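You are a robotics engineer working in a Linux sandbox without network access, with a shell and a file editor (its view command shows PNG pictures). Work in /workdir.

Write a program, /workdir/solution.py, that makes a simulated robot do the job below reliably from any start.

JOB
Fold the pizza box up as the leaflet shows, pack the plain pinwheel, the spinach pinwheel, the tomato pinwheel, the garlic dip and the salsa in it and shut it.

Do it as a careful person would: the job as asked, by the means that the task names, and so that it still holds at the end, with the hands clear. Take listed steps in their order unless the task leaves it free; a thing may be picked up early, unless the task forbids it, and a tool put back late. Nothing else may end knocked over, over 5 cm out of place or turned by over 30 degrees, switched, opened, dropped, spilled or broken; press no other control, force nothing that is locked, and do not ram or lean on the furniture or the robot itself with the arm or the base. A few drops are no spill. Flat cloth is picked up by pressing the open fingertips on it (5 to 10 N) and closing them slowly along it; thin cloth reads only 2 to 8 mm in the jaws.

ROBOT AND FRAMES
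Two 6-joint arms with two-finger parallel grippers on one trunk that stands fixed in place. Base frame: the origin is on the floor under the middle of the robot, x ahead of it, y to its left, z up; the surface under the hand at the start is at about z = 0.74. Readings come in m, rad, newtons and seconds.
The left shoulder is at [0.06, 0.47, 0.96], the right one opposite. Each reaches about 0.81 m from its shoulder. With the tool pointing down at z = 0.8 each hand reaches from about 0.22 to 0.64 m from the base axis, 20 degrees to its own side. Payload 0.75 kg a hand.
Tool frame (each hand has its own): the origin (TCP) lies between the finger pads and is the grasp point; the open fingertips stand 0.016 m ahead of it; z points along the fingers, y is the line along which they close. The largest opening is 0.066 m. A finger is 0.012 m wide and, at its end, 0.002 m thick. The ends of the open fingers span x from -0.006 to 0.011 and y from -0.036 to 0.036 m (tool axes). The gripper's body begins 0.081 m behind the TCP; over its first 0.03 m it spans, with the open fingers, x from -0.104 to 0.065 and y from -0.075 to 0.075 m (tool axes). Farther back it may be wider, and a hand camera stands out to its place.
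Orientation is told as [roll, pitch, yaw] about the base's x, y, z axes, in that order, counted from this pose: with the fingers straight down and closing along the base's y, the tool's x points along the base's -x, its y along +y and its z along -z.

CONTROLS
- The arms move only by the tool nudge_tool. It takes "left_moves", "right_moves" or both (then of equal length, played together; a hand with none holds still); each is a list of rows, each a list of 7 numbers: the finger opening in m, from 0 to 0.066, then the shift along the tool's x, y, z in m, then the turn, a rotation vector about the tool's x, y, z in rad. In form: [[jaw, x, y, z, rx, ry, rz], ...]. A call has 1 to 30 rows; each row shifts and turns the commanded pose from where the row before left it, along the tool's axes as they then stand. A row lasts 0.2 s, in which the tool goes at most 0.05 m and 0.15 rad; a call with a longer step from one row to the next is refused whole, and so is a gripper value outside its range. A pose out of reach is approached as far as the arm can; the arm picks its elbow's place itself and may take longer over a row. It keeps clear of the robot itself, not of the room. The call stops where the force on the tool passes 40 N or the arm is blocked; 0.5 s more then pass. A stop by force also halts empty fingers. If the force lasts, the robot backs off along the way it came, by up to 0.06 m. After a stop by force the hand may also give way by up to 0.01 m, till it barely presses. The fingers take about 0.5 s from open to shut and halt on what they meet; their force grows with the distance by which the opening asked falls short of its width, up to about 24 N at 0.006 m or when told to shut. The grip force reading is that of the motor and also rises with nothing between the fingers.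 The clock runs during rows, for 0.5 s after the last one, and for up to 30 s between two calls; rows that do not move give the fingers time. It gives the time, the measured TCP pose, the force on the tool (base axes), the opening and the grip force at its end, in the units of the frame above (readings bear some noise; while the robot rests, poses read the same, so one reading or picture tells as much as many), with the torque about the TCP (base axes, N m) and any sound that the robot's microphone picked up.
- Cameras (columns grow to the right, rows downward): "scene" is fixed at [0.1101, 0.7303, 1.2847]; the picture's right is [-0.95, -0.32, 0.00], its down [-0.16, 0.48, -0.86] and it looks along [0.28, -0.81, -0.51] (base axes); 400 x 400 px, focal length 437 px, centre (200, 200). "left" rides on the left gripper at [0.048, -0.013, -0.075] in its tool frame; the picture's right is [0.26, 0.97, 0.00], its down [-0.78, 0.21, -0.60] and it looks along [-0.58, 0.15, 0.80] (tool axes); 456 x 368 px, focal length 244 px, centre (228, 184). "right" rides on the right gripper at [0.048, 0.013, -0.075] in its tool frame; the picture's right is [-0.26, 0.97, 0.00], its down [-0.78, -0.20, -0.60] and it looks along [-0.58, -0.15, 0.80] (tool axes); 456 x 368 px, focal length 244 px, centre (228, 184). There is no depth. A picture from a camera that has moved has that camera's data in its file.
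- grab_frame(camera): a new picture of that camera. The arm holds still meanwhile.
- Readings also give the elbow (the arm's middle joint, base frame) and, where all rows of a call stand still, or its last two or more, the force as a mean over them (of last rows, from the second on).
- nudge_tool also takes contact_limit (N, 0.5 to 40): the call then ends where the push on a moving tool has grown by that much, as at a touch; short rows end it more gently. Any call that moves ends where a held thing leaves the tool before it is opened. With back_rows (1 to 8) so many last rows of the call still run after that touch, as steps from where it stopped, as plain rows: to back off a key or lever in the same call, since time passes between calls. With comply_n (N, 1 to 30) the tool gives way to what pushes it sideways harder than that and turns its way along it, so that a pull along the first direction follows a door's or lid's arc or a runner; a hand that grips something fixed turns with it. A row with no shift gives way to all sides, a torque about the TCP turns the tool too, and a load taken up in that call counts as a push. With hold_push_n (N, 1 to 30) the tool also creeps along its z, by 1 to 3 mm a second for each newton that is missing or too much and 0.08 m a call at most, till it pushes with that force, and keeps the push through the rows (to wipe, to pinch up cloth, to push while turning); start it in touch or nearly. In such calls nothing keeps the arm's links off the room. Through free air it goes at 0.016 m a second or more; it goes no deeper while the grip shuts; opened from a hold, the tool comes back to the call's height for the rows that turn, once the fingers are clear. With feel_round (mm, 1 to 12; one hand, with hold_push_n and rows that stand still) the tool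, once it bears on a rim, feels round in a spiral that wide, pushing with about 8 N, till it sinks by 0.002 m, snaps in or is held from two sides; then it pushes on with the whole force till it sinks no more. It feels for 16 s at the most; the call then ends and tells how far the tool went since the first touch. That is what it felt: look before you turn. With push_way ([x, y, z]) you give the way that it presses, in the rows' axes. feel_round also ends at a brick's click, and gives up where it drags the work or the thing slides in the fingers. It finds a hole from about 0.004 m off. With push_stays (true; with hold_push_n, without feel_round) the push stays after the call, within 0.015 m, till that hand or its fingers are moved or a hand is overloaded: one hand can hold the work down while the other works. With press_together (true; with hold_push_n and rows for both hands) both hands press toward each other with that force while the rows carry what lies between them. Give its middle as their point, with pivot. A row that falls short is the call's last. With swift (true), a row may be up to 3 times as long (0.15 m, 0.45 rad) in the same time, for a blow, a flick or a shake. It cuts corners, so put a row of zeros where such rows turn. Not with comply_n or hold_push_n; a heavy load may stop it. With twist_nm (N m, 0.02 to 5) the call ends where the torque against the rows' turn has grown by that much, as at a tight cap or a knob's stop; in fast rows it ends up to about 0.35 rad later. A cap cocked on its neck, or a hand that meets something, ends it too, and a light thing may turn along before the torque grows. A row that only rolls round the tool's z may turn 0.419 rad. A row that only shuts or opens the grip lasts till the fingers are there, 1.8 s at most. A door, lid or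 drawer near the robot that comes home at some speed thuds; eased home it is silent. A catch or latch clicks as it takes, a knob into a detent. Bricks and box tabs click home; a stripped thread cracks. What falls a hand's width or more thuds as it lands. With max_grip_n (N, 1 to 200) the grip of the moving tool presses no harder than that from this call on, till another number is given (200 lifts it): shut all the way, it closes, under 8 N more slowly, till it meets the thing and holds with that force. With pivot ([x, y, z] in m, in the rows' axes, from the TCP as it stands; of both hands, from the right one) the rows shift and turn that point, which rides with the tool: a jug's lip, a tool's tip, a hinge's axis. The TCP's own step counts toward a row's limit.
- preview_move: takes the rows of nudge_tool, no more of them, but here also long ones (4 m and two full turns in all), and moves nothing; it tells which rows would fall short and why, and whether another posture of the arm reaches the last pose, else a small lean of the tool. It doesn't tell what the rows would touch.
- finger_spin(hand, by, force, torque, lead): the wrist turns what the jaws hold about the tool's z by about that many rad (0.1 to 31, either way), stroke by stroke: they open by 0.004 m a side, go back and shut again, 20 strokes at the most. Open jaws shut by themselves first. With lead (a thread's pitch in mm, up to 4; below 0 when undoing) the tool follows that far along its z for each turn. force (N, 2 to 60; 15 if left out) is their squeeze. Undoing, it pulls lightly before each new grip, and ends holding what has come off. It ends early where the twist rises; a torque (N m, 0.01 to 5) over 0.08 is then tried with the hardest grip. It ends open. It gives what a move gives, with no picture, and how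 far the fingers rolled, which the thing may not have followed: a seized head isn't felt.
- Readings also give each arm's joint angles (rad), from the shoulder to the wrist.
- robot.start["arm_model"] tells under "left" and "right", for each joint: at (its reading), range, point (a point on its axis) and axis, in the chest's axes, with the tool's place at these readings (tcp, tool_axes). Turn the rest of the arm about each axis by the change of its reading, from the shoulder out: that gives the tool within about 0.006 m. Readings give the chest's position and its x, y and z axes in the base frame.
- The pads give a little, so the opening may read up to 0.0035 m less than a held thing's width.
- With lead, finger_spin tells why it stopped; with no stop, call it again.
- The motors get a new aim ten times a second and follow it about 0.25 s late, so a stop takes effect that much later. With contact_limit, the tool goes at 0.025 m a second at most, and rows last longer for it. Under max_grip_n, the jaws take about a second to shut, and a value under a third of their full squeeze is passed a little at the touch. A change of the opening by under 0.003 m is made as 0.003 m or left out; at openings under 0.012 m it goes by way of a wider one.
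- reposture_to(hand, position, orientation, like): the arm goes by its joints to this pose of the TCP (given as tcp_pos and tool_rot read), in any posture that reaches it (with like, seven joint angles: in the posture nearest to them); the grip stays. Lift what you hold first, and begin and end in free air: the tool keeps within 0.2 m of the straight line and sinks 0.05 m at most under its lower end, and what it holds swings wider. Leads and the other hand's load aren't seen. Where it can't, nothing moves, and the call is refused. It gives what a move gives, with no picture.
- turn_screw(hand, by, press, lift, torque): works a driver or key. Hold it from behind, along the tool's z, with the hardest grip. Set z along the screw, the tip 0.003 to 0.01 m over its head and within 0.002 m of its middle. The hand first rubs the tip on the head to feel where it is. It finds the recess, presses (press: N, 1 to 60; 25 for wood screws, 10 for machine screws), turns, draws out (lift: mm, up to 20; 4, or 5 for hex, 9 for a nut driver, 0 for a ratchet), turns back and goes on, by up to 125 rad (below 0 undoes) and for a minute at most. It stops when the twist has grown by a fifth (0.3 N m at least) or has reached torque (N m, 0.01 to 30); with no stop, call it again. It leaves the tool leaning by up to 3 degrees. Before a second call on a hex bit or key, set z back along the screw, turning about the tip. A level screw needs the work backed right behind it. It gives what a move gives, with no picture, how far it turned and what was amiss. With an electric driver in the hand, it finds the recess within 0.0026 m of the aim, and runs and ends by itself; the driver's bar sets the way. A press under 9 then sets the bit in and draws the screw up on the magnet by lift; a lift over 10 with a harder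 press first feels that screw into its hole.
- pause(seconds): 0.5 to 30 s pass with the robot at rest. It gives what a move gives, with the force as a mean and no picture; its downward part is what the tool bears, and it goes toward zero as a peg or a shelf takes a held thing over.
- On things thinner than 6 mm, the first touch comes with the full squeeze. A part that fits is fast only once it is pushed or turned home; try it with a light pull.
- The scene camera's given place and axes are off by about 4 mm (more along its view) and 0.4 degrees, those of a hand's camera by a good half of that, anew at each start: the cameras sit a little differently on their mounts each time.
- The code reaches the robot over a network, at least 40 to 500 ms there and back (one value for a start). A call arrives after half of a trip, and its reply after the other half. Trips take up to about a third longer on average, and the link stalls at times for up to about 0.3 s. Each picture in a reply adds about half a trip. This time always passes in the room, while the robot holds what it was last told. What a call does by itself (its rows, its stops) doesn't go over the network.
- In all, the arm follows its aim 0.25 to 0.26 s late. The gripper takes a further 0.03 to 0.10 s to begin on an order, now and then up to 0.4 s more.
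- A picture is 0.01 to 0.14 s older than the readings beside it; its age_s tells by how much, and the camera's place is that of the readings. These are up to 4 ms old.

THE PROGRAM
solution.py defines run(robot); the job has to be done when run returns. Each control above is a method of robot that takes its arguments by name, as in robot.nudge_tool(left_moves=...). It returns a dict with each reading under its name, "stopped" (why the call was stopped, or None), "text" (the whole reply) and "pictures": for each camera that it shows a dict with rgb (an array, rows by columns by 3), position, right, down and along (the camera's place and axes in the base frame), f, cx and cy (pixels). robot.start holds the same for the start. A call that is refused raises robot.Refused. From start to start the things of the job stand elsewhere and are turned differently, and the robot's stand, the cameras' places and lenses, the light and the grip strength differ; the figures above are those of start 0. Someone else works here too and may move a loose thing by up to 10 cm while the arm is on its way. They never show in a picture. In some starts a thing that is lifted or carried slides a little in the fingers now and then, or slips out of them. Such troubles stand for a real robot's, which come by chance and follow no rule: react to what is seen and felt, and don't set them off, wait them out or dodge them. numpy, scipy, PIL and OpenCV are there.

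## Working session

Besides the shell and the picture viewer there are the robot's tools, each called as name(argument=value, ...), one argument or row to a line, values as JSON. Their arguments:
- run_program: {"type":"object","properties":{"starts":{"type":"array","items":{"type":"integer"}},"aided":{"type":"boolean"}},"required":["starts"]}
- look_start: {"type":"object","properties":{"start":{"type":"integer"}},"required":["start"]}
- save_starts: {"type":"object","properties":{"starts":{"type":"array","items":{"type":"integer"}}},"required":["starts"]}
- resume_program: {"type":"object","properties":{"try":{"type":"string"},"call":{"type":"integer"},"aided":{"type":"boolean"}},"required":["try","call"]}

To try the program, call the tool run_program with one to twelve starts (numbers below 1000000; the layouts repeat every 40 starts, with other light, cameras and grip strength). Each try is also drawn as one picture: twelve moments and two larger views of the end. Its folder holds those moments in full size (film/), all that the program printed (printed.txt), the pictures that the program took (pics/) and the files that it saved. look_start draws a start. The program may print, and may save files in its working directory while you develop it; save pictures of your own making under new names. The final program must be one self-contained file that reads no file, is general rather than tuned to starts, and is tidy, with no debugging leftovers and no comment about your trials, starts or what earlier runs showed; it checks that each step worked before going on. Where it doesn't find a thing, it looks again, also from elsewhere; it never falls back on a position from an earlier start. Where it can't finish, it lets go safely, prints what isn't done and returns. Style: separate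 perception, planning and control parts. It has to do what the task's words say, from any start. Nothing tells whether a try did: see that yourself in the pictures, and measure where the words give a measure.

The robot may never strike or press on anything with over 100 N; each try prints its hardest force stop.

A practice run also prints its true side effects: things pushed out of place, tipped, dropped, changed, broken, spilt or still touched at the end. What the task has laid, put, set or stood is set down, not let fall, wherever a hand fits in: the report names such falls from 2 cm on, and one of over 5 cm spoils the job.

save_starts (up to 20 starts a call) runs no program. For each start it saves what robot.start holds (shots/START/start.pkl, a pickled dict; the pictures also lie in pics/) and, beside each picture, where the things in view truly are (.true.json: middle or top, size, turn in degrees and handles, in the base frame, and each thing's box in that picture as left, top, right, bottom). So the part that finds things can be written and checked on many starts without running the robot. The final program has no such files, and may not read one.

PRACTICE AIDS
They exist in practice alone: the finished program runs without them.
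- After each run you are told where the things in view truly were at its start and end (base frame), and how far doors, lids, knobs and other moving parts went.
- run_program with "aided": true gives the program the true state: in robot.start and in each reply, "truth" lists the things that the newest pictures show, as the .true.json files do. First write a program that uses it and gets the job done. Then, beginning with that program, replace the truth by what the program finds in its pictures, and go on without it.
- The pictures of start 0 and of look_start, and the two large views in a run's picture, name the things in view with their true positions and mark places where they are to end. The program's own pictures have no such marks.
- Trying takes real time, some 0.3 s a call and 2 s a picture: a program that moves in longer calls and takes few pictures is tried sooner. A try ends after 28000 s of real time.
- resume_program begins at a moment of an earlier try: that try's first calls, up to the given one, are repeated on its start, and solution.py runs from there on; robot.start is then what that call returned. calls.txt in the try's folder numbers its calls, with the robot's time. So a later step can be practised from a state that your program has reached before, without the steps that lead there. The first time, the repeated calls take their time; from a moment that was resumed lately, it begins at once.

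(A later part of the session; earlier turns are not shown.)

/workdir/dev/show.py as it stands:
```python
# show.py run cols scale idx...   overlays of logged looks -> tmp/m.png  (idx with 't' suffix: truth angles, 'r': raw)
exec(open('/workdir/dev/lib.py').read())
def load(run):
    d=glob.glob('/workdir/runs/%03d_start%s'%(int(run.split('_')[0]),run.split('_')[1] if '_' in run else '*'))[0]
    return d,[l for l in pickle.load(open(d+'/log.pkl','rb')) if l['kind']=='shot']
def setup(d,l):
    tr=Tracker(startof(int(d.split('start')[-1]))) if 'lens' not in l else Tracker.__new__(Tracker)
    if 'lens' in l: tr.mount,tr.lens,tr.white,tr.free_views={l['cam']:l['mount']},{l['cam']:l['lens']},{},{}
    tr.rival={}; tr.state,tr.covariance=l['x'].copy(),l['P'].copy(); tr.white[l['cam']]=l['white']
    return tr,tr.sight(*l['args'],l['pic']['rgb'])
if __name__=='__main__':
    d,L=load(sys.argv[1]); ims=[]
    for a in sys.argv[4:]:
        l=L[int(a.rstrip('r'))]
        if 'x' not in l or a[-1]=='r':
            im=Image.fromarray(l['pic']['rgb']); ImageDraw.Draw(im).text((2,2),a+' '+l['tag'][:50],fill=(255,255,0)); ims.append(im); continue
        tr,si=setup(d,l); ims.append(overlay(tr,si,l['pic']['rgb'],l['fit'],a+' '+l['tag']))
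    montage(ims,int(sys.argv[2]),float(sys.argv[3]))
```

```bash
cd /workdir; for s in 0 1 2 3; do echo "--- $s"; cut -c1-150 runs/050_start$s/out.txt | awk '/DONE b/{f=1} !f{if(/DONE|trying|diff|uncl|STOP|TROU/)print} f' | head -48; done
```

```text
--- 0
13   #4 r uncl m0 s0.0 z0 err 6 4 0.6d 
15   #5 r uncl m0 s0.0 z0 err 6 4 0.6d 
36   #15 l uncl m0 s0.0 z0 err 3 9 1.4d 
46 DONE s r w66.0 g0 (-77 -445 320.1) (-72 -380 319.9) [331 -102 4.5d] 
162 DONE a r w66.0 g0 (-32 -133 123.3) (-90 -157 144.9) [413 -191 -5.8d] FS=84 FBE=-2 NS=84 NBE=-3
195   #50 r diff m362 s1.6 z1 err 3 8 0.9d 
199 DONE b r w66.0 g0 (-1 42 48.0) (-34 85 84.6) [378 -238 3.3d] FS=84 FFE=76 FBE=-2 NS=82 NFE=81 NBE=-3
checkpoint b 200 t=480
200 == handling[(far side, 27, 0, 1, 0, 84), slide]  spare 14 t=480 
203    . r w15.1 g0 (110 11 28.7) (95 11 30.3) [378 -238 3.3d] FS=84 FFE=76
205    . r w2.1 g24 (102 12 29.3) [392 -161 -0.6d] FS=84 FFE=76
206    . r w28.1 g0 (123 9 82.1) (95 9 85.0) [391 -161 -0.8d] FS=84 FFE=76
208 == handling[(near side, 30, 65, 1, 35, None), tip] hold_down[left, (0, 135, 1.3), 30, 100, 14] spare 14 t=501 
214    . l w13.5 g0 (-6 137 6.0) (8 139 6.4) [391 -161 -0.8d] FS=84 FFE=76
217    . r w15.1 g0 (-108 -59 29.1) (-93 -59 31.5) [391 -160 -0.7d] FS=84 FFE=76
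219    . r w2.1 g24 (-99 -61 39.2) [391 -108 -0.6d z88 r-60 p-0] FW=61 FS=79 FFE=82
221    . r w2.1 g24 (-98 -60 32.7) [390 -144 -1.3d z56 r-33 p0] FW=33 FS=79 FFE=77
223    . r w2.1 g24 (-97 -60 30.7) [388 -159 -0.5d] FW=32 FS=79 FFE=77
224    . r w28.1 g0 (-117 -92 72.6) (-89 -92 77.0) [389 -159 -0.9d] FW=32 FS=79 FFE=77
230   #60 r diff m367 s2.6 z0 err 6 10 1.8d FS=79+4~0
231   #61 r diff* m136 s3.0 z3 err -23 84 26.8d FS=79+4~0
235 == roll_over[40, -1, 15] hold_down[(30, -35, 1.3), 34, -90, 66.0] spare 11 t=574 
239   #64 r diff m131 s3.6 z2 err 1 7 1.0d FS=79+4~0
roll the front wall over: the box is not where it was; trying again
241 == roll_over[40, -1, 15] hold_down[(30, -35, 1.3), 34, -90, 66.0] spare 11 t=590 
244    . r w66.0 g0 (68 -16 9.5) (2 -23 7.3) [389 -160 -0.9d] FW=32 FS=79 FFE=77
248    . l w29.9 g0 (-53 89 95.3) (-53 113 76.7) [389 -160 -0.6d] FW=92 WT=12 IW=10 FS=78 FFE=100
249    i e[16.4 10.1 -2.2] F[ 0.1 -6.1 -3.5] l w36.7 g0 (-53 82 93.9) (-54 111 71.6) [389 -160 -0.6d] FW=93 WT=15 IW=13 FS=78 FFE=105
250    i e[13.9  7.7 -2. ] F[ 0.7 -3.9 -4.2] l w42.9 g1 (-51 79 90.8) (-51 113 65.3) [389 -160 -0.6d] FW=93 WT=20 IW=13 FS=78 FFE=106
251    i e[6.9 2.6 2.7] F[ 1.7 -3.1 -5.7] l w48.9 g0 (-44 78 82.3) (-44 118 54.2) [389 -160 -0.6d] FW=93 WT=28 IW=13 FS=78 FFE=107
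252    i e[ 1.2 -1.5  3.2] F[ 1.6 -1.2 -5.1] l w53.3 g0 (-38 77 77.0) (-38 121 47.8) [389 -160 -0.6d] FW=93 WT=35 IW=13 FS=78 FFE=107
253    i e[-2.9 -3.7  3.2] F[ 1.6 -0.5 -4.8] l w56.4 g0 (-34 76 72.5) (-34 124 43.0) [389 -160 -0.6d] FW=93 WT=42 IW=13 FS=78 FFE=107
254    i e[-3.9 -3.3  1.2] F[ 1.4  0.  -4.3] l w56.4 g0 (-33 75 70.3) (-33 124 42.0) [389 -160 -0.6d] FW=93 WT=46 IW=13 FS=78 FFE=106
255    i e[-3.9 -1.8 -1. ] F[ 1.2  0.2 -4.4] l w56.7 g1 (-33 74 68.5) (-34 123 41.1) [389 -160 -0.7d] FW=93 WT=50 IW=13 FS=79 FFE=107
256    i e[-4.1 -1.4 -2.7] F[ 1.2  0.5 -5.1] l w56.9 g2 (-33 73 65.7) (-34 124 39.4) [389 -160 -0.7d] FW=93 WT=54 IW=13 FS=80 FFE=108
257    i e[-4.1 -1.5 -4. ] F[ 1.4  0.4 -6.6] l w56.9 g2 (-33 72 61.5) (-34 123 36.8) [389 -160 -0.7d] FW=93 WT=60 IW=15 FS=82 FFE=109
258    i e[-4.2 -2.1 -5.6] F[ 2.1 -0.6 -8.9] l w56.4 g0 (-33 71 57.5) (-34 123 35.3) [389 -160 -0.7d] FW=93 WT=55 IW=30 FS=83 FFE=109
259    i e[-4.2 -1.3 -8.8] F[  3.4  -2.7 -12.3] l w52.8 g0 (-33 71 54.8) (-34 121 37.1) [389 -160 -0.8d] FW=92 WT=56 IW=34 FS=84 FFE=109
260    i e[ -5.4   0.7 -13.7] F[  3.   -2.1 -12.6] l w49.4 g0 (-32 69 53.7) (-33 117 40.6) [389 -160 -0.8d] FW=92 WT=56 IW=38 FS=85 FFE=109
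261    i e[ -5.6   1.8 -17.9] F[  2.4  -1.9 -12.5] l w44.5 g0 (-31 70 52.7) (-33 113 43.8) [389 -160 -0.9d] FW=92 WT=55 IW=41 FS=85 FFE=108
262    i e[ -5.5   3.9 -21.4] F[  2.1  -2.4 -12.3] l w40.0 g0 (-31 70 51.5) (-33 109 45.7) [389 -160 -0.9d] FW=91 WT=54 IW=45 FS=86 FFE=108
263    i e[ -5.8   6.2 -23.5] F[  1.9  -3.2 -12. ] l w36.7 g0 (-31 70 50.0) (-33 107 46.5) [389 -160 -0.9d] FW=91 WT=50 IW=53 FS=86 FFE=107
264    . l w36.4 g0 (-31 70 49.2) (-32 106 47.9) [389 -160 -0.9d] FW=91 WT=49 IW=56 FS=87 FFE=106
   STOP 265 stopped in row 1 (left hand): the force on the tool passed its limit at 40 N (the readings are from after the stop); the
265    . l w39.3 g5 (-30 68 48.3) (-31 108 46.9) [390 -162 -0.8d] FW=91 WT=48 IW=59 FS=87 FFE=106
roll the front wall over: the left hand was stopped; trying again
275   #70 r diff m157 s2.6 z0 err 4 7 1.0d WT=29+7~9 IW=28-7~9 FFE=84-8~1 NS=84-4~0 NFE=84-3~1
278 == roll_over[40, 1, 15] hold_down[(30, -35, 1.3), 34, -90, 66.0] spare 13 t=657 
--- 1
35   #13 l diff m107 s2.0 z0 err 4 1 -0.2d 
39   #15 l uncl m0 s0.0 z0 err 4 1 -0.2d 
48 DONE s r w65.9 g0 (-81 -426 321.7) (-82 -361 321.5) [378 -132 -1.2d] 
182 DONE a r w65.9 g0 (-84 -17 181.8) (-89 -82 171.4) [426 -185 -3.9d] FS=83 FBE=-2 NS=83
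213 DONE b r w65.9 g0 (-24 130 84.8) (-55 72 76.6) [354 -225 -7.6d] FS=82 FFE=79 FBE=-2 NS=83 NFE=81
checkpoint b 214 t=526
214 == handling[(far side, 27, 0, 1, 0, 84), slide]  spare 14 t=526 
217    . r w14.8 g0 (111 4 32.7) (97 4 34.2) [354 -225 -7.6d] FS=82 FFE=79
219    . r w1.9 g26 (105 4 33.2) [402 -155 -9.8d] FS=84 FFE=79
220    . r w27.9 g0 (125 4 84.3) (97 4 87.3) [402 -155 -9.8d] FS=84 FFE=79
222 == handling[(near side, 30, 35, 1, 45, None), tip] hold_down[left, (0, 135, 1.3), 30, 100, 14] spare 13 t=569 
228    . l w13.7 g0 (-3 126 7.3) (11 128 8.0) [402 -155 -9.8d] FS=84 FFE=79
232    . r w14.8 g0 (-106 -33 33.1) (-92 -33 34.8) [402 -155 -9.8d] FS=84 FFE=79
234    . r w2.1 g26 (-95 -34 36.4) [411 -105 -9.7d z88 r-60 p-0] FW=61 FS=81 FFE=83
236    . r w1.9 g26 (-96 -34 33.1) [405 -140 -10.0d z54 r-32 p0] FW=32 FS=81 FFE=80
238    . r w2.1 g26 (-96 -33 35.0) [397 -152 -9.0d] FW=31 FS=81 FFE=80
239    . r w27.9 g0 (-114 -75 69.8) (-86 -75 72.9) [397 -152 -9.1d] FW=31 FS=81 FFE=80
247 == roll_over[15, -1, 27] hold_down[(30, -35, 1.3), 34, -90, 66.0] spare 10 t=643 
252    . r w65.9 g0 (64 -27 8.5) (-2 -30 6.9) [397 -152 -9.2d] FW=31 FS=81 FFE=80
256    . l w29.6 g0 (-30 74 96.0) (-29 97 77.6) [397 -152 -9.1d] FW=93 WT=19 IW=13 FS=80 FFE=106
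257    i e[25.  18.2  0.3] F[-1.  -6.  -3.5] l w36.3 g0 (-33 66 91.3) (-32 95 69.2) [397 -152 -9.1d] FW=94 WT=27 IW=13 FS=80 FFE=110
258    i e[18.4 12.1 -1.1] F[-1.8  0.1 -1.2] l w43.5 g0 (-28 67 89.9) (-26 102 64.3) [397 -152 -9.1d] FW=93 WT=29 IW=13 FS=79 FFE=109
259    i e[7.2 1.7 2.4] F[-1.1  2.4 -1.6] l w48.6 g1 (-18 73 82.2) (-17 113 54.7) [397 -152 -9.1d] FW=93 WT=32 IW=12 FS=79 FFE=105
260    i e[-0.7 -3.4  2. ] F[-0.3  2.6 -2.1] l w52.8 g0 (-11 74 77.9) (-10 119 49.1) [397 -152 -9.1d] FW=93 WT=37 IW=12 FS=79 FFE=105
261    i e[-4.5 -5.   1.5] F[ 0.6  1.8 -3. ] l w56.2 g1 (-8 73 74.0) (-7 121 44.9) [397 -152 -9.1d] FW=93 WT=42 IW=12 FS=79 FFE=106
262    i e[-5.  -4.3 -0.1] F[ 0.9  1.2 -3.7] l w56.4 g2 (-7 72 71.6) (-6 121 43.3) [397 -152 -9.1d] FW=93 WT=47 IW=12 FS=79 FFE=105
263    i e[-4.7 -2.5 -1.4] F[ 1.3  0.6 -4.7] l w56.2 g0 (-7 71 68.7) (-6 120 41.7) [397 -152 -9.1d] FW=93 WT=50 IW=15 FS=80 FFE=105
264    i e[-4.9 -2.3 -4. ] F[ 1.5  0.7 -5.6] l w56.4 g2 (-7 70 66.9) (-6 120 41.0) [397 -152 -9.1d] FW=93 WT=51 IW=17 FS=80 FFE=106
265    i e[-5.9 -3.3 -3. ] F[ 2.4 -0.3 -8. ] l w59.3 g0 (-6 69 60.7) (-5 122 35.6) [397 -152 -9.1d] FW=93 WT=41 IW=44 FS=81 FFE=105
266    i e[-7.1 -2.  -7.1] F[ 3.2 -1.  -9.8] l w56.4 g1 (-4 68 58.8) (-4 120 36.8) [397 -152 -9.2d] FW=92 WT=40 IW=49 FS=81 FFE=105
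267    i e[ -7.   -1.2 -11.7] F[  4.2  -2.1 -12.7] l w53.6 g0 (-4 67 58.0) (-4 118 39.7) [397 -152 -9.2d] FW=92 WT=40 IW=51 FS=82 FFE=105
268    i e[ -8.1   0.7 -16.8] F[  3.7  -1.6 -12.8] l w49.2 g0 (-2 66 57.1) (-3 114 43.5) [397 -152 -9.1d] FW=92 WT=40 IW=54 FS=82 FFE=105
269    i e[ -9.    3.3 -20.7] F[  3.1  -1.6 -12.6] l w45.6 g0 (-1 65 56.0) (-2 109 46.0) [397 -152 -9.1d] FW=92 WT=40 IW=57 FS=83 FFE=104
270    i e[ -8.8   5.  -23.2] F[  2.6  -2.  -12.5] l w40.9 g0 (-1 65 53.9) (-2 106 47.0) [397 -153 -9.1d] FW=92 WT=38 IW=62 FS=84 FFE=104
271    i e[ -8.3   6.7 -24.4] F[  2.1  -2.8 -12.2] l w37.4 g0 (-1 66 51.3) (-2 103 46.9) [397 -152 -9.1d] FW=91 WT=35 IW=71 FS=84 FFE=102
272    . l w38.4 g2 (-0 64 48.3) (-1 103 46.3) [397 -152 -9.1d] FW=91 WT=32 IW=79 FS=85 FFE=100
273    . l w38.4 g2 (-11 66 9.2) (-11 104 8.5) [397 -152 -9.1d] FW=87 WT=48 IW=89 FS=86 FFE=89
274    . l w37.8 g0 (-11 66 7.2) (-12 104 6.6) [397 -153 -9.1d] FW=87 WT=48 IW=90 FS=86 FFE=89
275    . l w36.1 g5 (-11 68 7.2) (-11 104 6.5) [397 -152 -9.1d] FW=88 WT=45 IW=94 FS=86 FFE=89
276    . l w34.2 g13 (-11 70 7.3) (-11 104 6.5) [397 -152 -9.1d] FW=88 WT=39 IW=103 FS=86 FFE=89
277    . l w33.1 g22 (-11 71 7.2) (-11 104 6.6) [397 -152 -9.1d] FW=88 WT=32 IW=110 FS=86 FFE=89
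278    . l w32.7 g22 (-11 71 7.2) (-11 103 6.6) [397 -152 -9.1d] FW=88 WT=30 IW=112 FS=86 FFE=89
279    . l w32.5 g21 (-11 71 7.1) (-11 103 6.2) [397 -151 -8.8d] FW=88 WT=29 IW=114 FS=86 FFE=89
280    . l w32.5 g22 (-11 71 7.0) (-11 104 6.1) [396 -151 -8.6d] FW=88 WT=29 IW=114 FS=86 FFE=89
281    . l w32.3 g21 (-11 71 7.2) (-11 103 6.2) [395 -149 -8.4d] FW=88 WT=28 IW=115 FS=86 FFE=89
282    . l w32.1 g21 (-11 71 7.2) (-11 103 6.0) [394 -149 -8.2d] FW=89 WT=28 IW=116 FS=86 FFE=89
roll the front wall over: the inner wall does not go home; trying again
294 == roll_over[40, 1, 15] hold_down[(30, -35, 1.3), 34, -90, 66.0] spare 14 t=720 
--- 2
13   #4 r uncl m0 s0.0 z0 err 1 1 -0.3d 
15   #5 r uncl m0 s0.0 z0 err 1 1 -0.2d 
37   #15 l uncl m99 s0.0 z0 err -1 4 0.4d 
46 DONE s r w66.1 g0 (-121 -458 322.7) (-114 -392 322.2) [357 -82 6.7d] 
   STOP 66 stopped in row 2 (right hand): the held thing left the tool; the commanded pose is now the measured one
   STOP 75 stopped in row 7 (right hand): the held thing left the tool; the commanded pose is now the measured one
82   #26 r diff m200 s2.8 z10 err -7 -1 2.5d NS=-0+8~8
   STOP 150 stopped in row 7 (right hand): the held thing left the tool; the commanded pose is now the measured one
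187   #50 r diff m55 s11.6 z0 err 15 7 0.7d FS=31+10~0
fold the far side up: the box is not where it was; trying again
   STOP 193 stopped in row 11 (right hand): the held thing left the tool; the commanded pose is now the measured one
210   #55 r diff m342 s1.5 z4 err 14 -7 0.1d FS=58+18~5 FBE=20+7~14
211   #56 r diff* m374 s1.6 z5 err 13 -8 -0.1d FS=58+15~5 FBE=20+8~14
215   #58 r diff m198 s3.7 z3 err -1 2 0.3d FS=58+23~5 FBE=20-21~6
229 DONE a r w66.1 g0 (92 -153 131.4) (27 -144 129.4) [327 -165 7.6d] FS=85 FBE=-3 NS=82 NBE=-3
262 DONE b r w66.1 g0 (-65 135 79.1) (-44 73 83.8) [383 -237 1.1d] FS=83 FFE=76 FBE=-3 NS=82 NFE=77 NBE=-3
checkpoint b 263 t=635
263 == handling[(far side, 27, 0, 1, 0, 84), slide]  spare 14 t=635 
266    . r w15.0 g0 (106 5 27.8) (91 5 29.3) [383 -237 1.1d] FS=83 FFE=76
268    . r w2.1 g23 (98 5 27.7) [396 -128 0.1d] FS=84 FFE=76
269    . r w28.0 g0 (119 5 83.1) (91 5 85.9) [396 -127 0.1d] FS=84 FFE=76
271 == handling[(near side, 30, 65, 1, 35, None), tip] hold_down[left, (0, 135, 1.3), 30, 100, 14] spare 14 t=652 
276   #74 l diff m166 s2.0 z2 err 0 -3 0.8d 
roll the front wall over: the box is not where it was; trying again
278 == handling[(near side, 30, 65, 1, 35, None), tip] hold_down[left, (0, 135, 1.3), 30, 100, 14] spare 14 t=677 
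282    . l w13.6 g0 (-12 129 6.4) (2 131 6.8) [396 -128 0.1d] FS=84 FFE=76
285    . r w15.0 g0 (-108 -63 29.8) (-93 -63 32.1) [396 -128 0.1d] FS=84 FFE=76
287    . r w2.1 g23 (-101 -65 34.7) [396 -76 0.4d z89 r-60 p-0] FW=61 FS=79 FFE=82
289    . r w2.1 g23 (-102 -65 30.4) [396 -111 0.2d z56 r-33 p0] FW=33 FS=79 FFE=78
291    . r w2.1 g23 (-101 -65 31.8) [393 -126 0.9d] FW=33 FS=79 FFE=78
292    . r w28.0 g0 (-124 -93 73.2) (-96 -93 77.5) [393 -127 0.5d] FW=32 FS=79 FFE=78
296 == roll_over[40, -1, 15] hold_down[(30, -35, 1.3), 34, -90, 66.0] spare 14 t=724 
300   #80 r diff m139 s2.5 z6 err -2 4 -0.2d FS=79+4~0
roll the front wall over: the box is not where it was; trying again
302   #81 r diff m230 s1.7 z1 err 5 10 2.8d FS=79+4~0
305 == roll_over[40, -1, 15] hold_down[(30, -35, 1.3), 34, -90, 66.0] spare 14 t=746 
308    . r w65.5 g0 (65 -22 9.1) (0 -27 7.2) [393 -127 0.5d] FW=32 FS=79 FFE=78
312    . l w29.4 g0 (-57 85 92.7) (-58 109 74.5) [393 -127 0.6d] FW=93 WT=12 IW=10 FS=79 FFE=104
313    i e[17.4 10.6  0.2] F[ 0.2 -6.1 -3.5] l w36.0 g0 (-57 78 91.3) (-58 107 69.5) [393 -127 0.6d] FW=93 WT=17 IW=13 FS=79 FFE=106
314    i e[16.2  7.7  0.8] F[ 0.4 -2.8 -3. ] l w43.4 g0 (-56 75 88.2) (-56 109 62.4) [393 -127 0.6d] FW=93 WT=22 IW=13 FS=79 FFE=107
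315    i e[9.7 1.7 2.3] F[ 1.5 -1.6 -3.6] l w48.6 g0 (-50 75 82.7) (-50 115 54.6) [393 -127 0.6d] FW=93 WT=28 IW=13 FS=78 FFE=107
316    i e[ 1.9 -1.6  4.3] F[ 3.  -2.4 -4.9] l w52.8 g1 (-42 73 76.0) (-42 117 46.6) [393 -127 0.6d] FW=93 WT=36 IW=13 FS=78 FFE=107
317    i e[-4.  -4.5  1.8] F[ 2.7 -1.2 -3.9] l w56.0 g1 (-36 73 74.1) (-36 120 44.3) [393 -127 0.6d] FW=93 WT=40 IW=12 FS=78 FFE=107
318    i e[-4.  -3.3  0.9] F[ 2.8 -1.6 -4.3] l w56.0 g1 (-36 71 71.1) (-36 119 42.1) [393 -127 0.6d] FW=93 WT=45 IW=12 FS=78 FFE=106
319    i e[-4.4 -2.2 -1.1] F[ 2.7 -1.5 -4.6] l w56.3 g2 (-35 70 69.0) (-36 119 41.0) [393 -127 0.6d] FW=93 WT=49 IW=12 FS=78 FFE=106
320    i e[-4.2 -1.5 -3. ] F[ 2.6 -1.4 -5.4] l w56.3 g2 (-35 69 66.4) (-36 119 39.6) [393 -127 0.6d] FW=93 WT=52 IW=14 FS=79 FFE=108
321    i e[-4.3 -1.2 -3.7] F[ 2.9 -1.6 -7.2] l w56.3 g2 (-35 68 61.6) (-36 118 36.3) [393 -127 0.6d] FW=93 WT=58 IW=17 FS=82 FFE=109
322    i e[-4.3 -2.  -5.7] F[ 3.3 -2.  -9.1] l w56.0 g1 (-35 67 57.8) (-36 119 35.4) [393 -127 0.6d] FW=93 WT=54 IW=30 FS=82 FFE=109
--- 3
36   #15 l uncl m0 s0.0 z0 err 5 3 0.2d 
45 DONE s r w66.0 g0 (-163 -358 319.3) (-152 -293 319.3) [381 -163 11.1d] 
165 DONE a r w65.7 g0 (1 -153 93.7) (-62 -147 110.2) [399 -147 6.7d] FS=85 FFE=-5 FBE=-3 NS=84 NBE=-3
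197 DONE b r w65.7 g0 (8 98 155.5) (13 32 153.8) [374 -226 2.0d] FS=84 FFE=79 FBE=-2 NS=82 NFE=80 NBE=-3
checkpoint b 198 t=569
198 == handling[(near side, 30, 65, 1, 35, None), tip] hold_down[left, (0, 135, 1.3), 30, 100, 14] spare 14 t=569 
204    . l w14.2 g0 (-3 128 7.7) (11 130 8.2) [374 -227 2.1d] FS=84 FFE=79
207    . r w14.9 g0 (-104 -64 29.2) (-89 -64 31.6) [374 -226 2.0d] FS=84 FFE=79
209    . r w1.7 g33 (-95 -66 32.0) [372 -173 2.3d z89 r-61 p-0] FW=62 FS=81 FFE=83
211    . r w1.7 g33 (-95 -65 28.8) [373 -209 2.0d z57 r-34 p0] FW=34 FS=81 FFE=79
213    . r w1.7 g33 (-95 -66 28.8) [371 -225 2.2d z1 r0 p1] FW=33 FS=81 FFE=79
214    . r w27.7 g0 (-116 -97 72.5) (-89 -98 76.8) [372 -225 2.1d] FW=33 FS=81 FFE=79
220   #56 r diff m480 s2.0 z3 err 8 3 1.3d FS=81+3~0 NFE=81-3~1
223 == handling[(far side, 27, 0, 1, 0, 84), slide]  spare 14 t=672 
227   #59 r diff m118 s4.1 z1 err 4 2 0.1d 
roll the front wall over: the box is not where it was; trying again
229 == handling[(far side, 27, 0, 1, 0, 84), slide]  spare 14 t=699 
231   #61 r diff m73 s3.3 z0 err 4 0 0.2d 
roll the front wall over: the box is not where it was; trying again
233 == handling[(far side, 27, 0, 1, 0, 84), slide]  spare 14 t=715 
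236    . r w14.9 g0 (114 5 29.8) (99 5 31.3) [372 -225 2.0d] FW=33 FS=81 FFE=79
238    . r w1.7 g33 (104 5 30.7) [333 -157 -0.2d] FW=33 FS=85 FFE=79
239    . r w27.7 g0 (119 8 80.7) (92 8 83.6) [333 -157 -0.3d] FW=33 FS=85 FFE=79
241 == roll_over[40, -1, 15] hold_down[(30, -35, 1.3), 34, -90, 66.0] spare 13 t=738 
243   #65 r diff m307 s1.8 z1 err 5 2 0.7d 
roll the front wall over: the box is not where it was; trying again
245 == roll_over[40, -1, 15] hold_down[(30, -35, 1.3), 34, -90, 66.0] spare 13 t=748 
247   #67 r diff m297 s1.9 z6 err 6 1 1.0d 
roll the front wall over: the box is not where it was; trying again
249 == roll_over[40, -1, 15] hold_down[(30, -35, 1.3), 34, -90, 66.0] spare 13 t=756 
251   #69 r diff m295 s1.9 z2 err 6 2 0.8d 
roll the front wall over: the box is not where it was; trying again
253 == roll_over[40, -1, 15] hold_down[(30, -35, 1.3), 34, -90, 66.0] spare 14 t=765 
255   #71 r diff m160 s2.0 z2 err 3 2 -0.1d 
roll the front wall over: the box is not where it was; trying again
TROUBLE Trouble('roll the front wall over')
```

```bash
cd /workdir && for s in 0 1 2; do echo "--- $s"; awk '/trying again/{n++} {print}' runs/050_start$s/out.txt | tail -n +$(grep -n "not go home\|was stopped" runs/050_start$s/out.txt | head -1 | cut -d: -f1) | sed 's/e\[[^]]*\] F\[[^]]*\]//; s/\[[0-9]* -[0-9]* [-0-9.]*d\]//' | awk 'NR%3==0 || !/^[0-9]+    /' | cut -c1-120 | head -16; done; python3 dev/show.py 50_3 3 1 56 59 61 65 67 71
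```

```text
--- 0
roll the front wall over: the left hand was stopped; trying again
275   #70 r diff m157 s2.6 z0 err 4 7 1.0d WT=29+7~9 IW=28-7~9 FFE=84-8~1 NS=84-4~0 NFE=84-3~1
278 == roll_over[40, 1, 15] hold_down[(30, -35, 1.3), 34, -90, 66.0] spare 13 t=657 
290    i  l w55.4 g0 (-40 152 40.1) (-42 104 67.7)  FW=63 WT=45 IW=40 FS=84 FFE=85
293    i  l w55.6 g0 (-41 153 34.8) (-41 102 57.0)  FW=61 WT=56 IW=51 FS=84 FFE=84
296    i  l w45.5 g0 (-41 142 41.5) (-41 98 50.8)  FW=63 WT=62 IW=57 FS=90 FFE=88
299    . l w36.7 g0 (-41 133 49.0) (-40 96 51.2)  FW=64 WT=62 IW=57 FS=90 FFE=90
302    . l w33.8 g1 (-41 129 48.4) (-41 95 51.1)  FW=65 WT=62 IW=57 FS=90 FFE=92
305    . l w25.0 g4 (-40 127 49.4) (-40 102 51.4) [399 -193 -0.3d z1 r-1 p-0] FW=64 WT=62 IW=57 FS=90 FFE=88
308    . l w12.0 g0 (-40 130 48.9) (-40 118 49.8)  FW=53 WT=71 IW=48 FS=90 FFE=88
314   #75 r diff m191 s4.7 z0 err -10 76 -1.6d FW=38+11~2 WT=40+14~6 IW=31+12~6 FFE=78-3~1 NS=84-3~0
315   #76 r diff* m352 s3.0 z3 err -6 116 2.0d FW=38+52~2 WT=40+33~6 IW=31+76~6 FFE=78-3~1 NS=84-3~0
323 == handling[(far side, 27, 0, 1, 0, 84), slide]  spare 14 t=742 
328    . r w15.1 g0 (123 27 68.2) (108 27 69.1)  FW=38 WT=40 IW=31 FS=84 FFE=78
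roll the front wall over: the fingers missed the card; trying again
333   #82 r diff m0 s34.3 z0 err -24 75 -12.0d FW=38-4~1 WT=40+25~2 IW=31-26~2 NS=84-3~0
--- 1
roll the front wall over: the inner wall does not go home; trying again
294 == roll_over[40, 1, 15] hold_down[(30, -35, 1.3), 34, -90, 66.0] spare 14 t=720 
300    . r w65.9 g0 (67 -21 8.6) (1 -25 7.0)  FW=53 WT=25 IW=67 FS=84 FFE=83
303   #70 l diff m51 s3.1 z0 err 6 5 0.1d FW=53+13~2 WT=25+17~7 IW=67-35~6 FFE=83-4~1
roll the front wall over: the box is not where it was; trying again
312 == roll_over[40, 1, 15] hold_down[(30, -35, 1.3), 34, -90, 66.0] spare 14 t=770 
316   #75 r diff m183 s1.7 z0 err 6 9 0.1d FW=53+12~1 WT=25+14~2 IW=67-30~2 FFE=83-3~1
roll the front wall over: the box is not where it was; trying again
323 == roll_over[40, 1, 15] hold_down[(30, -35, 1.3), 34, -90, 66.0] spare 14 t=804 
332    i  l w55.3 g1 (-38 120 32.8) (-39 70 55.2)  FW=69 WT=29 IW=84 FS=85 FFE=86
335    i  l w46.4 g3 (-39 113 33.5) (-39 68 42.3)  FW=74 WT=26 IW=98 FS=90 FFE=91
   STOP 338 stopped in row 1 (left hand): the held thing left the tool; the commanded pose is now the measured one
341    . l w38.6 g0 (-43 111 3.8) (-43 73 3.7)  FW=89 WT=41 IW=111 FS=87 FFE=90
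344    . l w32.9 g23 (-43 103 3.5) (-43 70 3.6)  FW=89 WT=28 IW=117 FS=87 FFE=89
347    . l w32.7 g22 (-43 103 3.5) (-43 71 3.6)  FW=89 WT=28 IW=117 FS=87 FFE=89
roll the front wall over: the inner wall does not go home; trying again
--- 2tail: invalid number of lines: ‘+’
```

View /workdir/tmp/m.png

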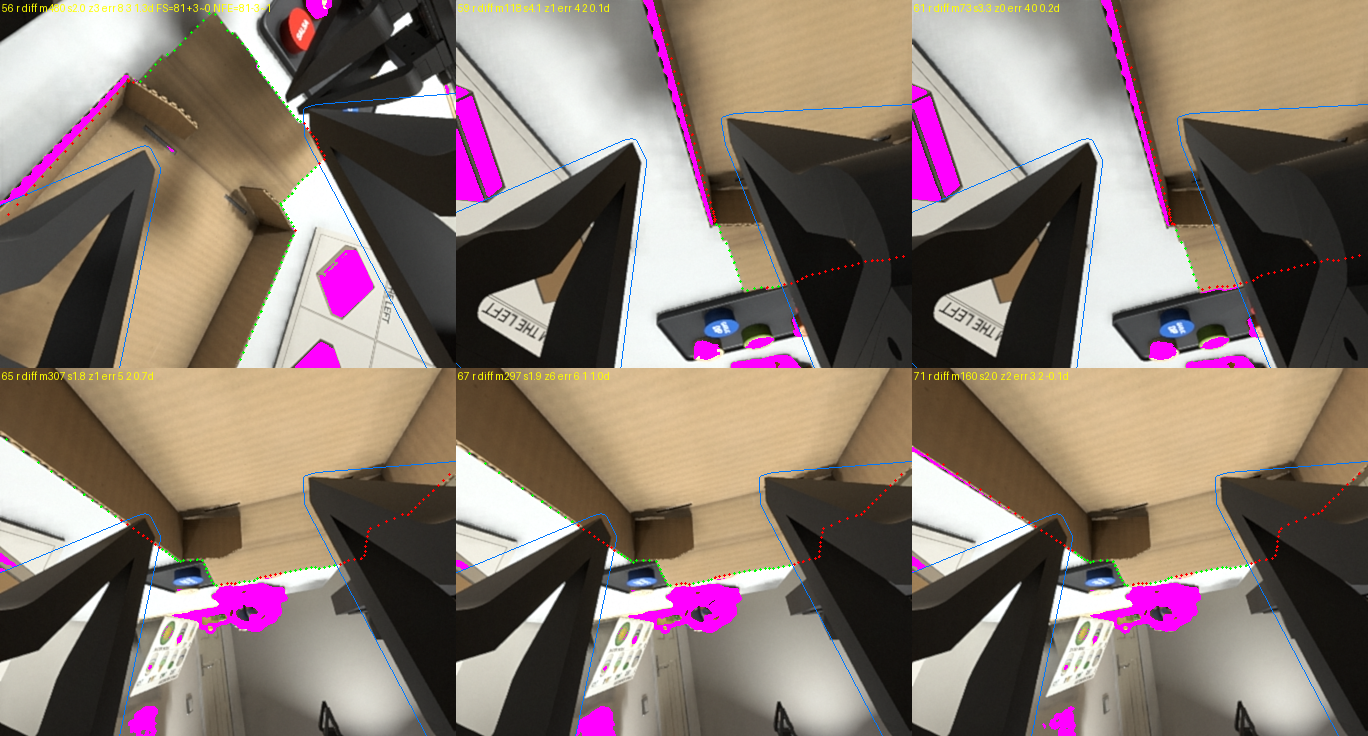

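```bash
cd /workdir && grep -n "==" runs/050_start2/out.txt | head -24 | sed 's/handling//' | cut -c1-140; python3 dev/show.py 50_2 3 1 48 49 50 55 57 58
```

```text
6:47 == drag[(0, -90, 1.3), 0, -90]  spare 14 t=92 [357 -82 6.7d] 
7:55 == edge_lift[near back ear, 1, 0]  spare 14 t=113 [394 -174 2.9d] 
9:70 == [(near back ear, 40, -4, 1, -3, 47), bend]  spare 14 t=139 [397 -170 0.9d] NBE=15
12:85 == [(near back ear, 40, -4, 1, -3, 47), bend]  spare 14 t=172 [415 -155 -4.9d] NBE=20
13:95 == edge_lift[near side, 1, 0]  spare 14 t=202 [415 -155 -6.0d] NS=21 NBE=24
14:105 == squeeze_up[near side, 1, 0]  spare 14 t=225 [426 -155 -5.9d] NS=32 NBE=24
15:114 == [(near side, 33, 55, 1, 0, 84), bend]  spare 14 t=250 [426 -155 -6.0d] NS=57 NBE=24
16:124 == [(near side, 27, -55, 1, 0, 84), slide]  spare 10 t=289 [426 -155 -6.5d] NS=84 NBE=-3
17:132 == edge_lift[far back ear, 1, 0]  spare 14 t=306 [367 -201 0.5d] NS=82 NBE=-3
18:145 == [(far back ear, 40, 4, 1, 12, 47), bend]  spare 14 t=332 [369 -188 -0.7d] FBE=18 NS=82 NBE=-3
20:157 == [(far back ear, 40, 4, 1, 12, 47), bend]  spare 14 t=363 [347 -168 5.9d] FBE=19 NS=82 NBE=-3
21:167 == edge_lift[far side, 1, 0]  spare 14 t=392 [345 -167 6.9d] FS=20 FBE=25 NS=82 NBE=-3
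22:176 == edge_lift[far side, 1, 0]  spare 14 t=415 [335 -169 7.2d] FS=27 FBE=25 NS=82 NBE=-3
23:185 == squeeze_up[far side, 1, 0]  spare 14 t=440 [325 -170 6.5d] FS=31 FBE=25 NS=82 NBE=-3
26:189 == squeeze_up[far side, 1, 0]  spare 14 t=447 [325 -170 6.5d] FS=31 FBE=25 NS=82 NBE=-3
28:200 == [(far side, 33, 0, 1, 0, 84), bend]  spare 14 t=467 [329 -169 6.8d] FS=58 FBE=24 NS=82 NBE=-3
32:218 == [(far side, 33, 0, 1, 0, 84), bend]  spare 14 t=515 [319 -165 7.0d] FS=58 FBE=20 NS=82 NBE=-3
35:230 == [(far side, 27, 0, 1, 0, 84), slide]  spare 14 t=551 [327 -165 7.6d] FS=85 FBE=-3 NS=82 NBE=-3
36:238 == [(far front ear, 36, -4, -1, -102, None), bend]  spare 14 t=565 [377 -222 -0.0d] FS=84 FBE=-3 NS=82 NBE=-3
37:249 == [(near front ear, 36, 4, -1, 90, None), bend]  spare 14 t=600 [390 -231 5.9d] FS=83 FFE=76 FBE=-3 NS=82 NBE=-3
40:263 == [(far side, 27, 0, 1, 0, 84), slide]  spare 14 t=635 
44:271 == [(near side, 30, 65, 1, 35, None), tip] hold_down[left, (0, 135, 1.3), 30, 100, 14] spare 14 t=652 
47:278 == [(near side, 30, 65, 1, 35, None), tip] hold_down[left, (0, 135, 1.3), 30, 100, 14] spare 14 t=677 
54:296 == roll_over[40, -1, 15] hold_down[(30, -35, 1.3), 34, -90, 66.0] spare 14 t=724 
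```

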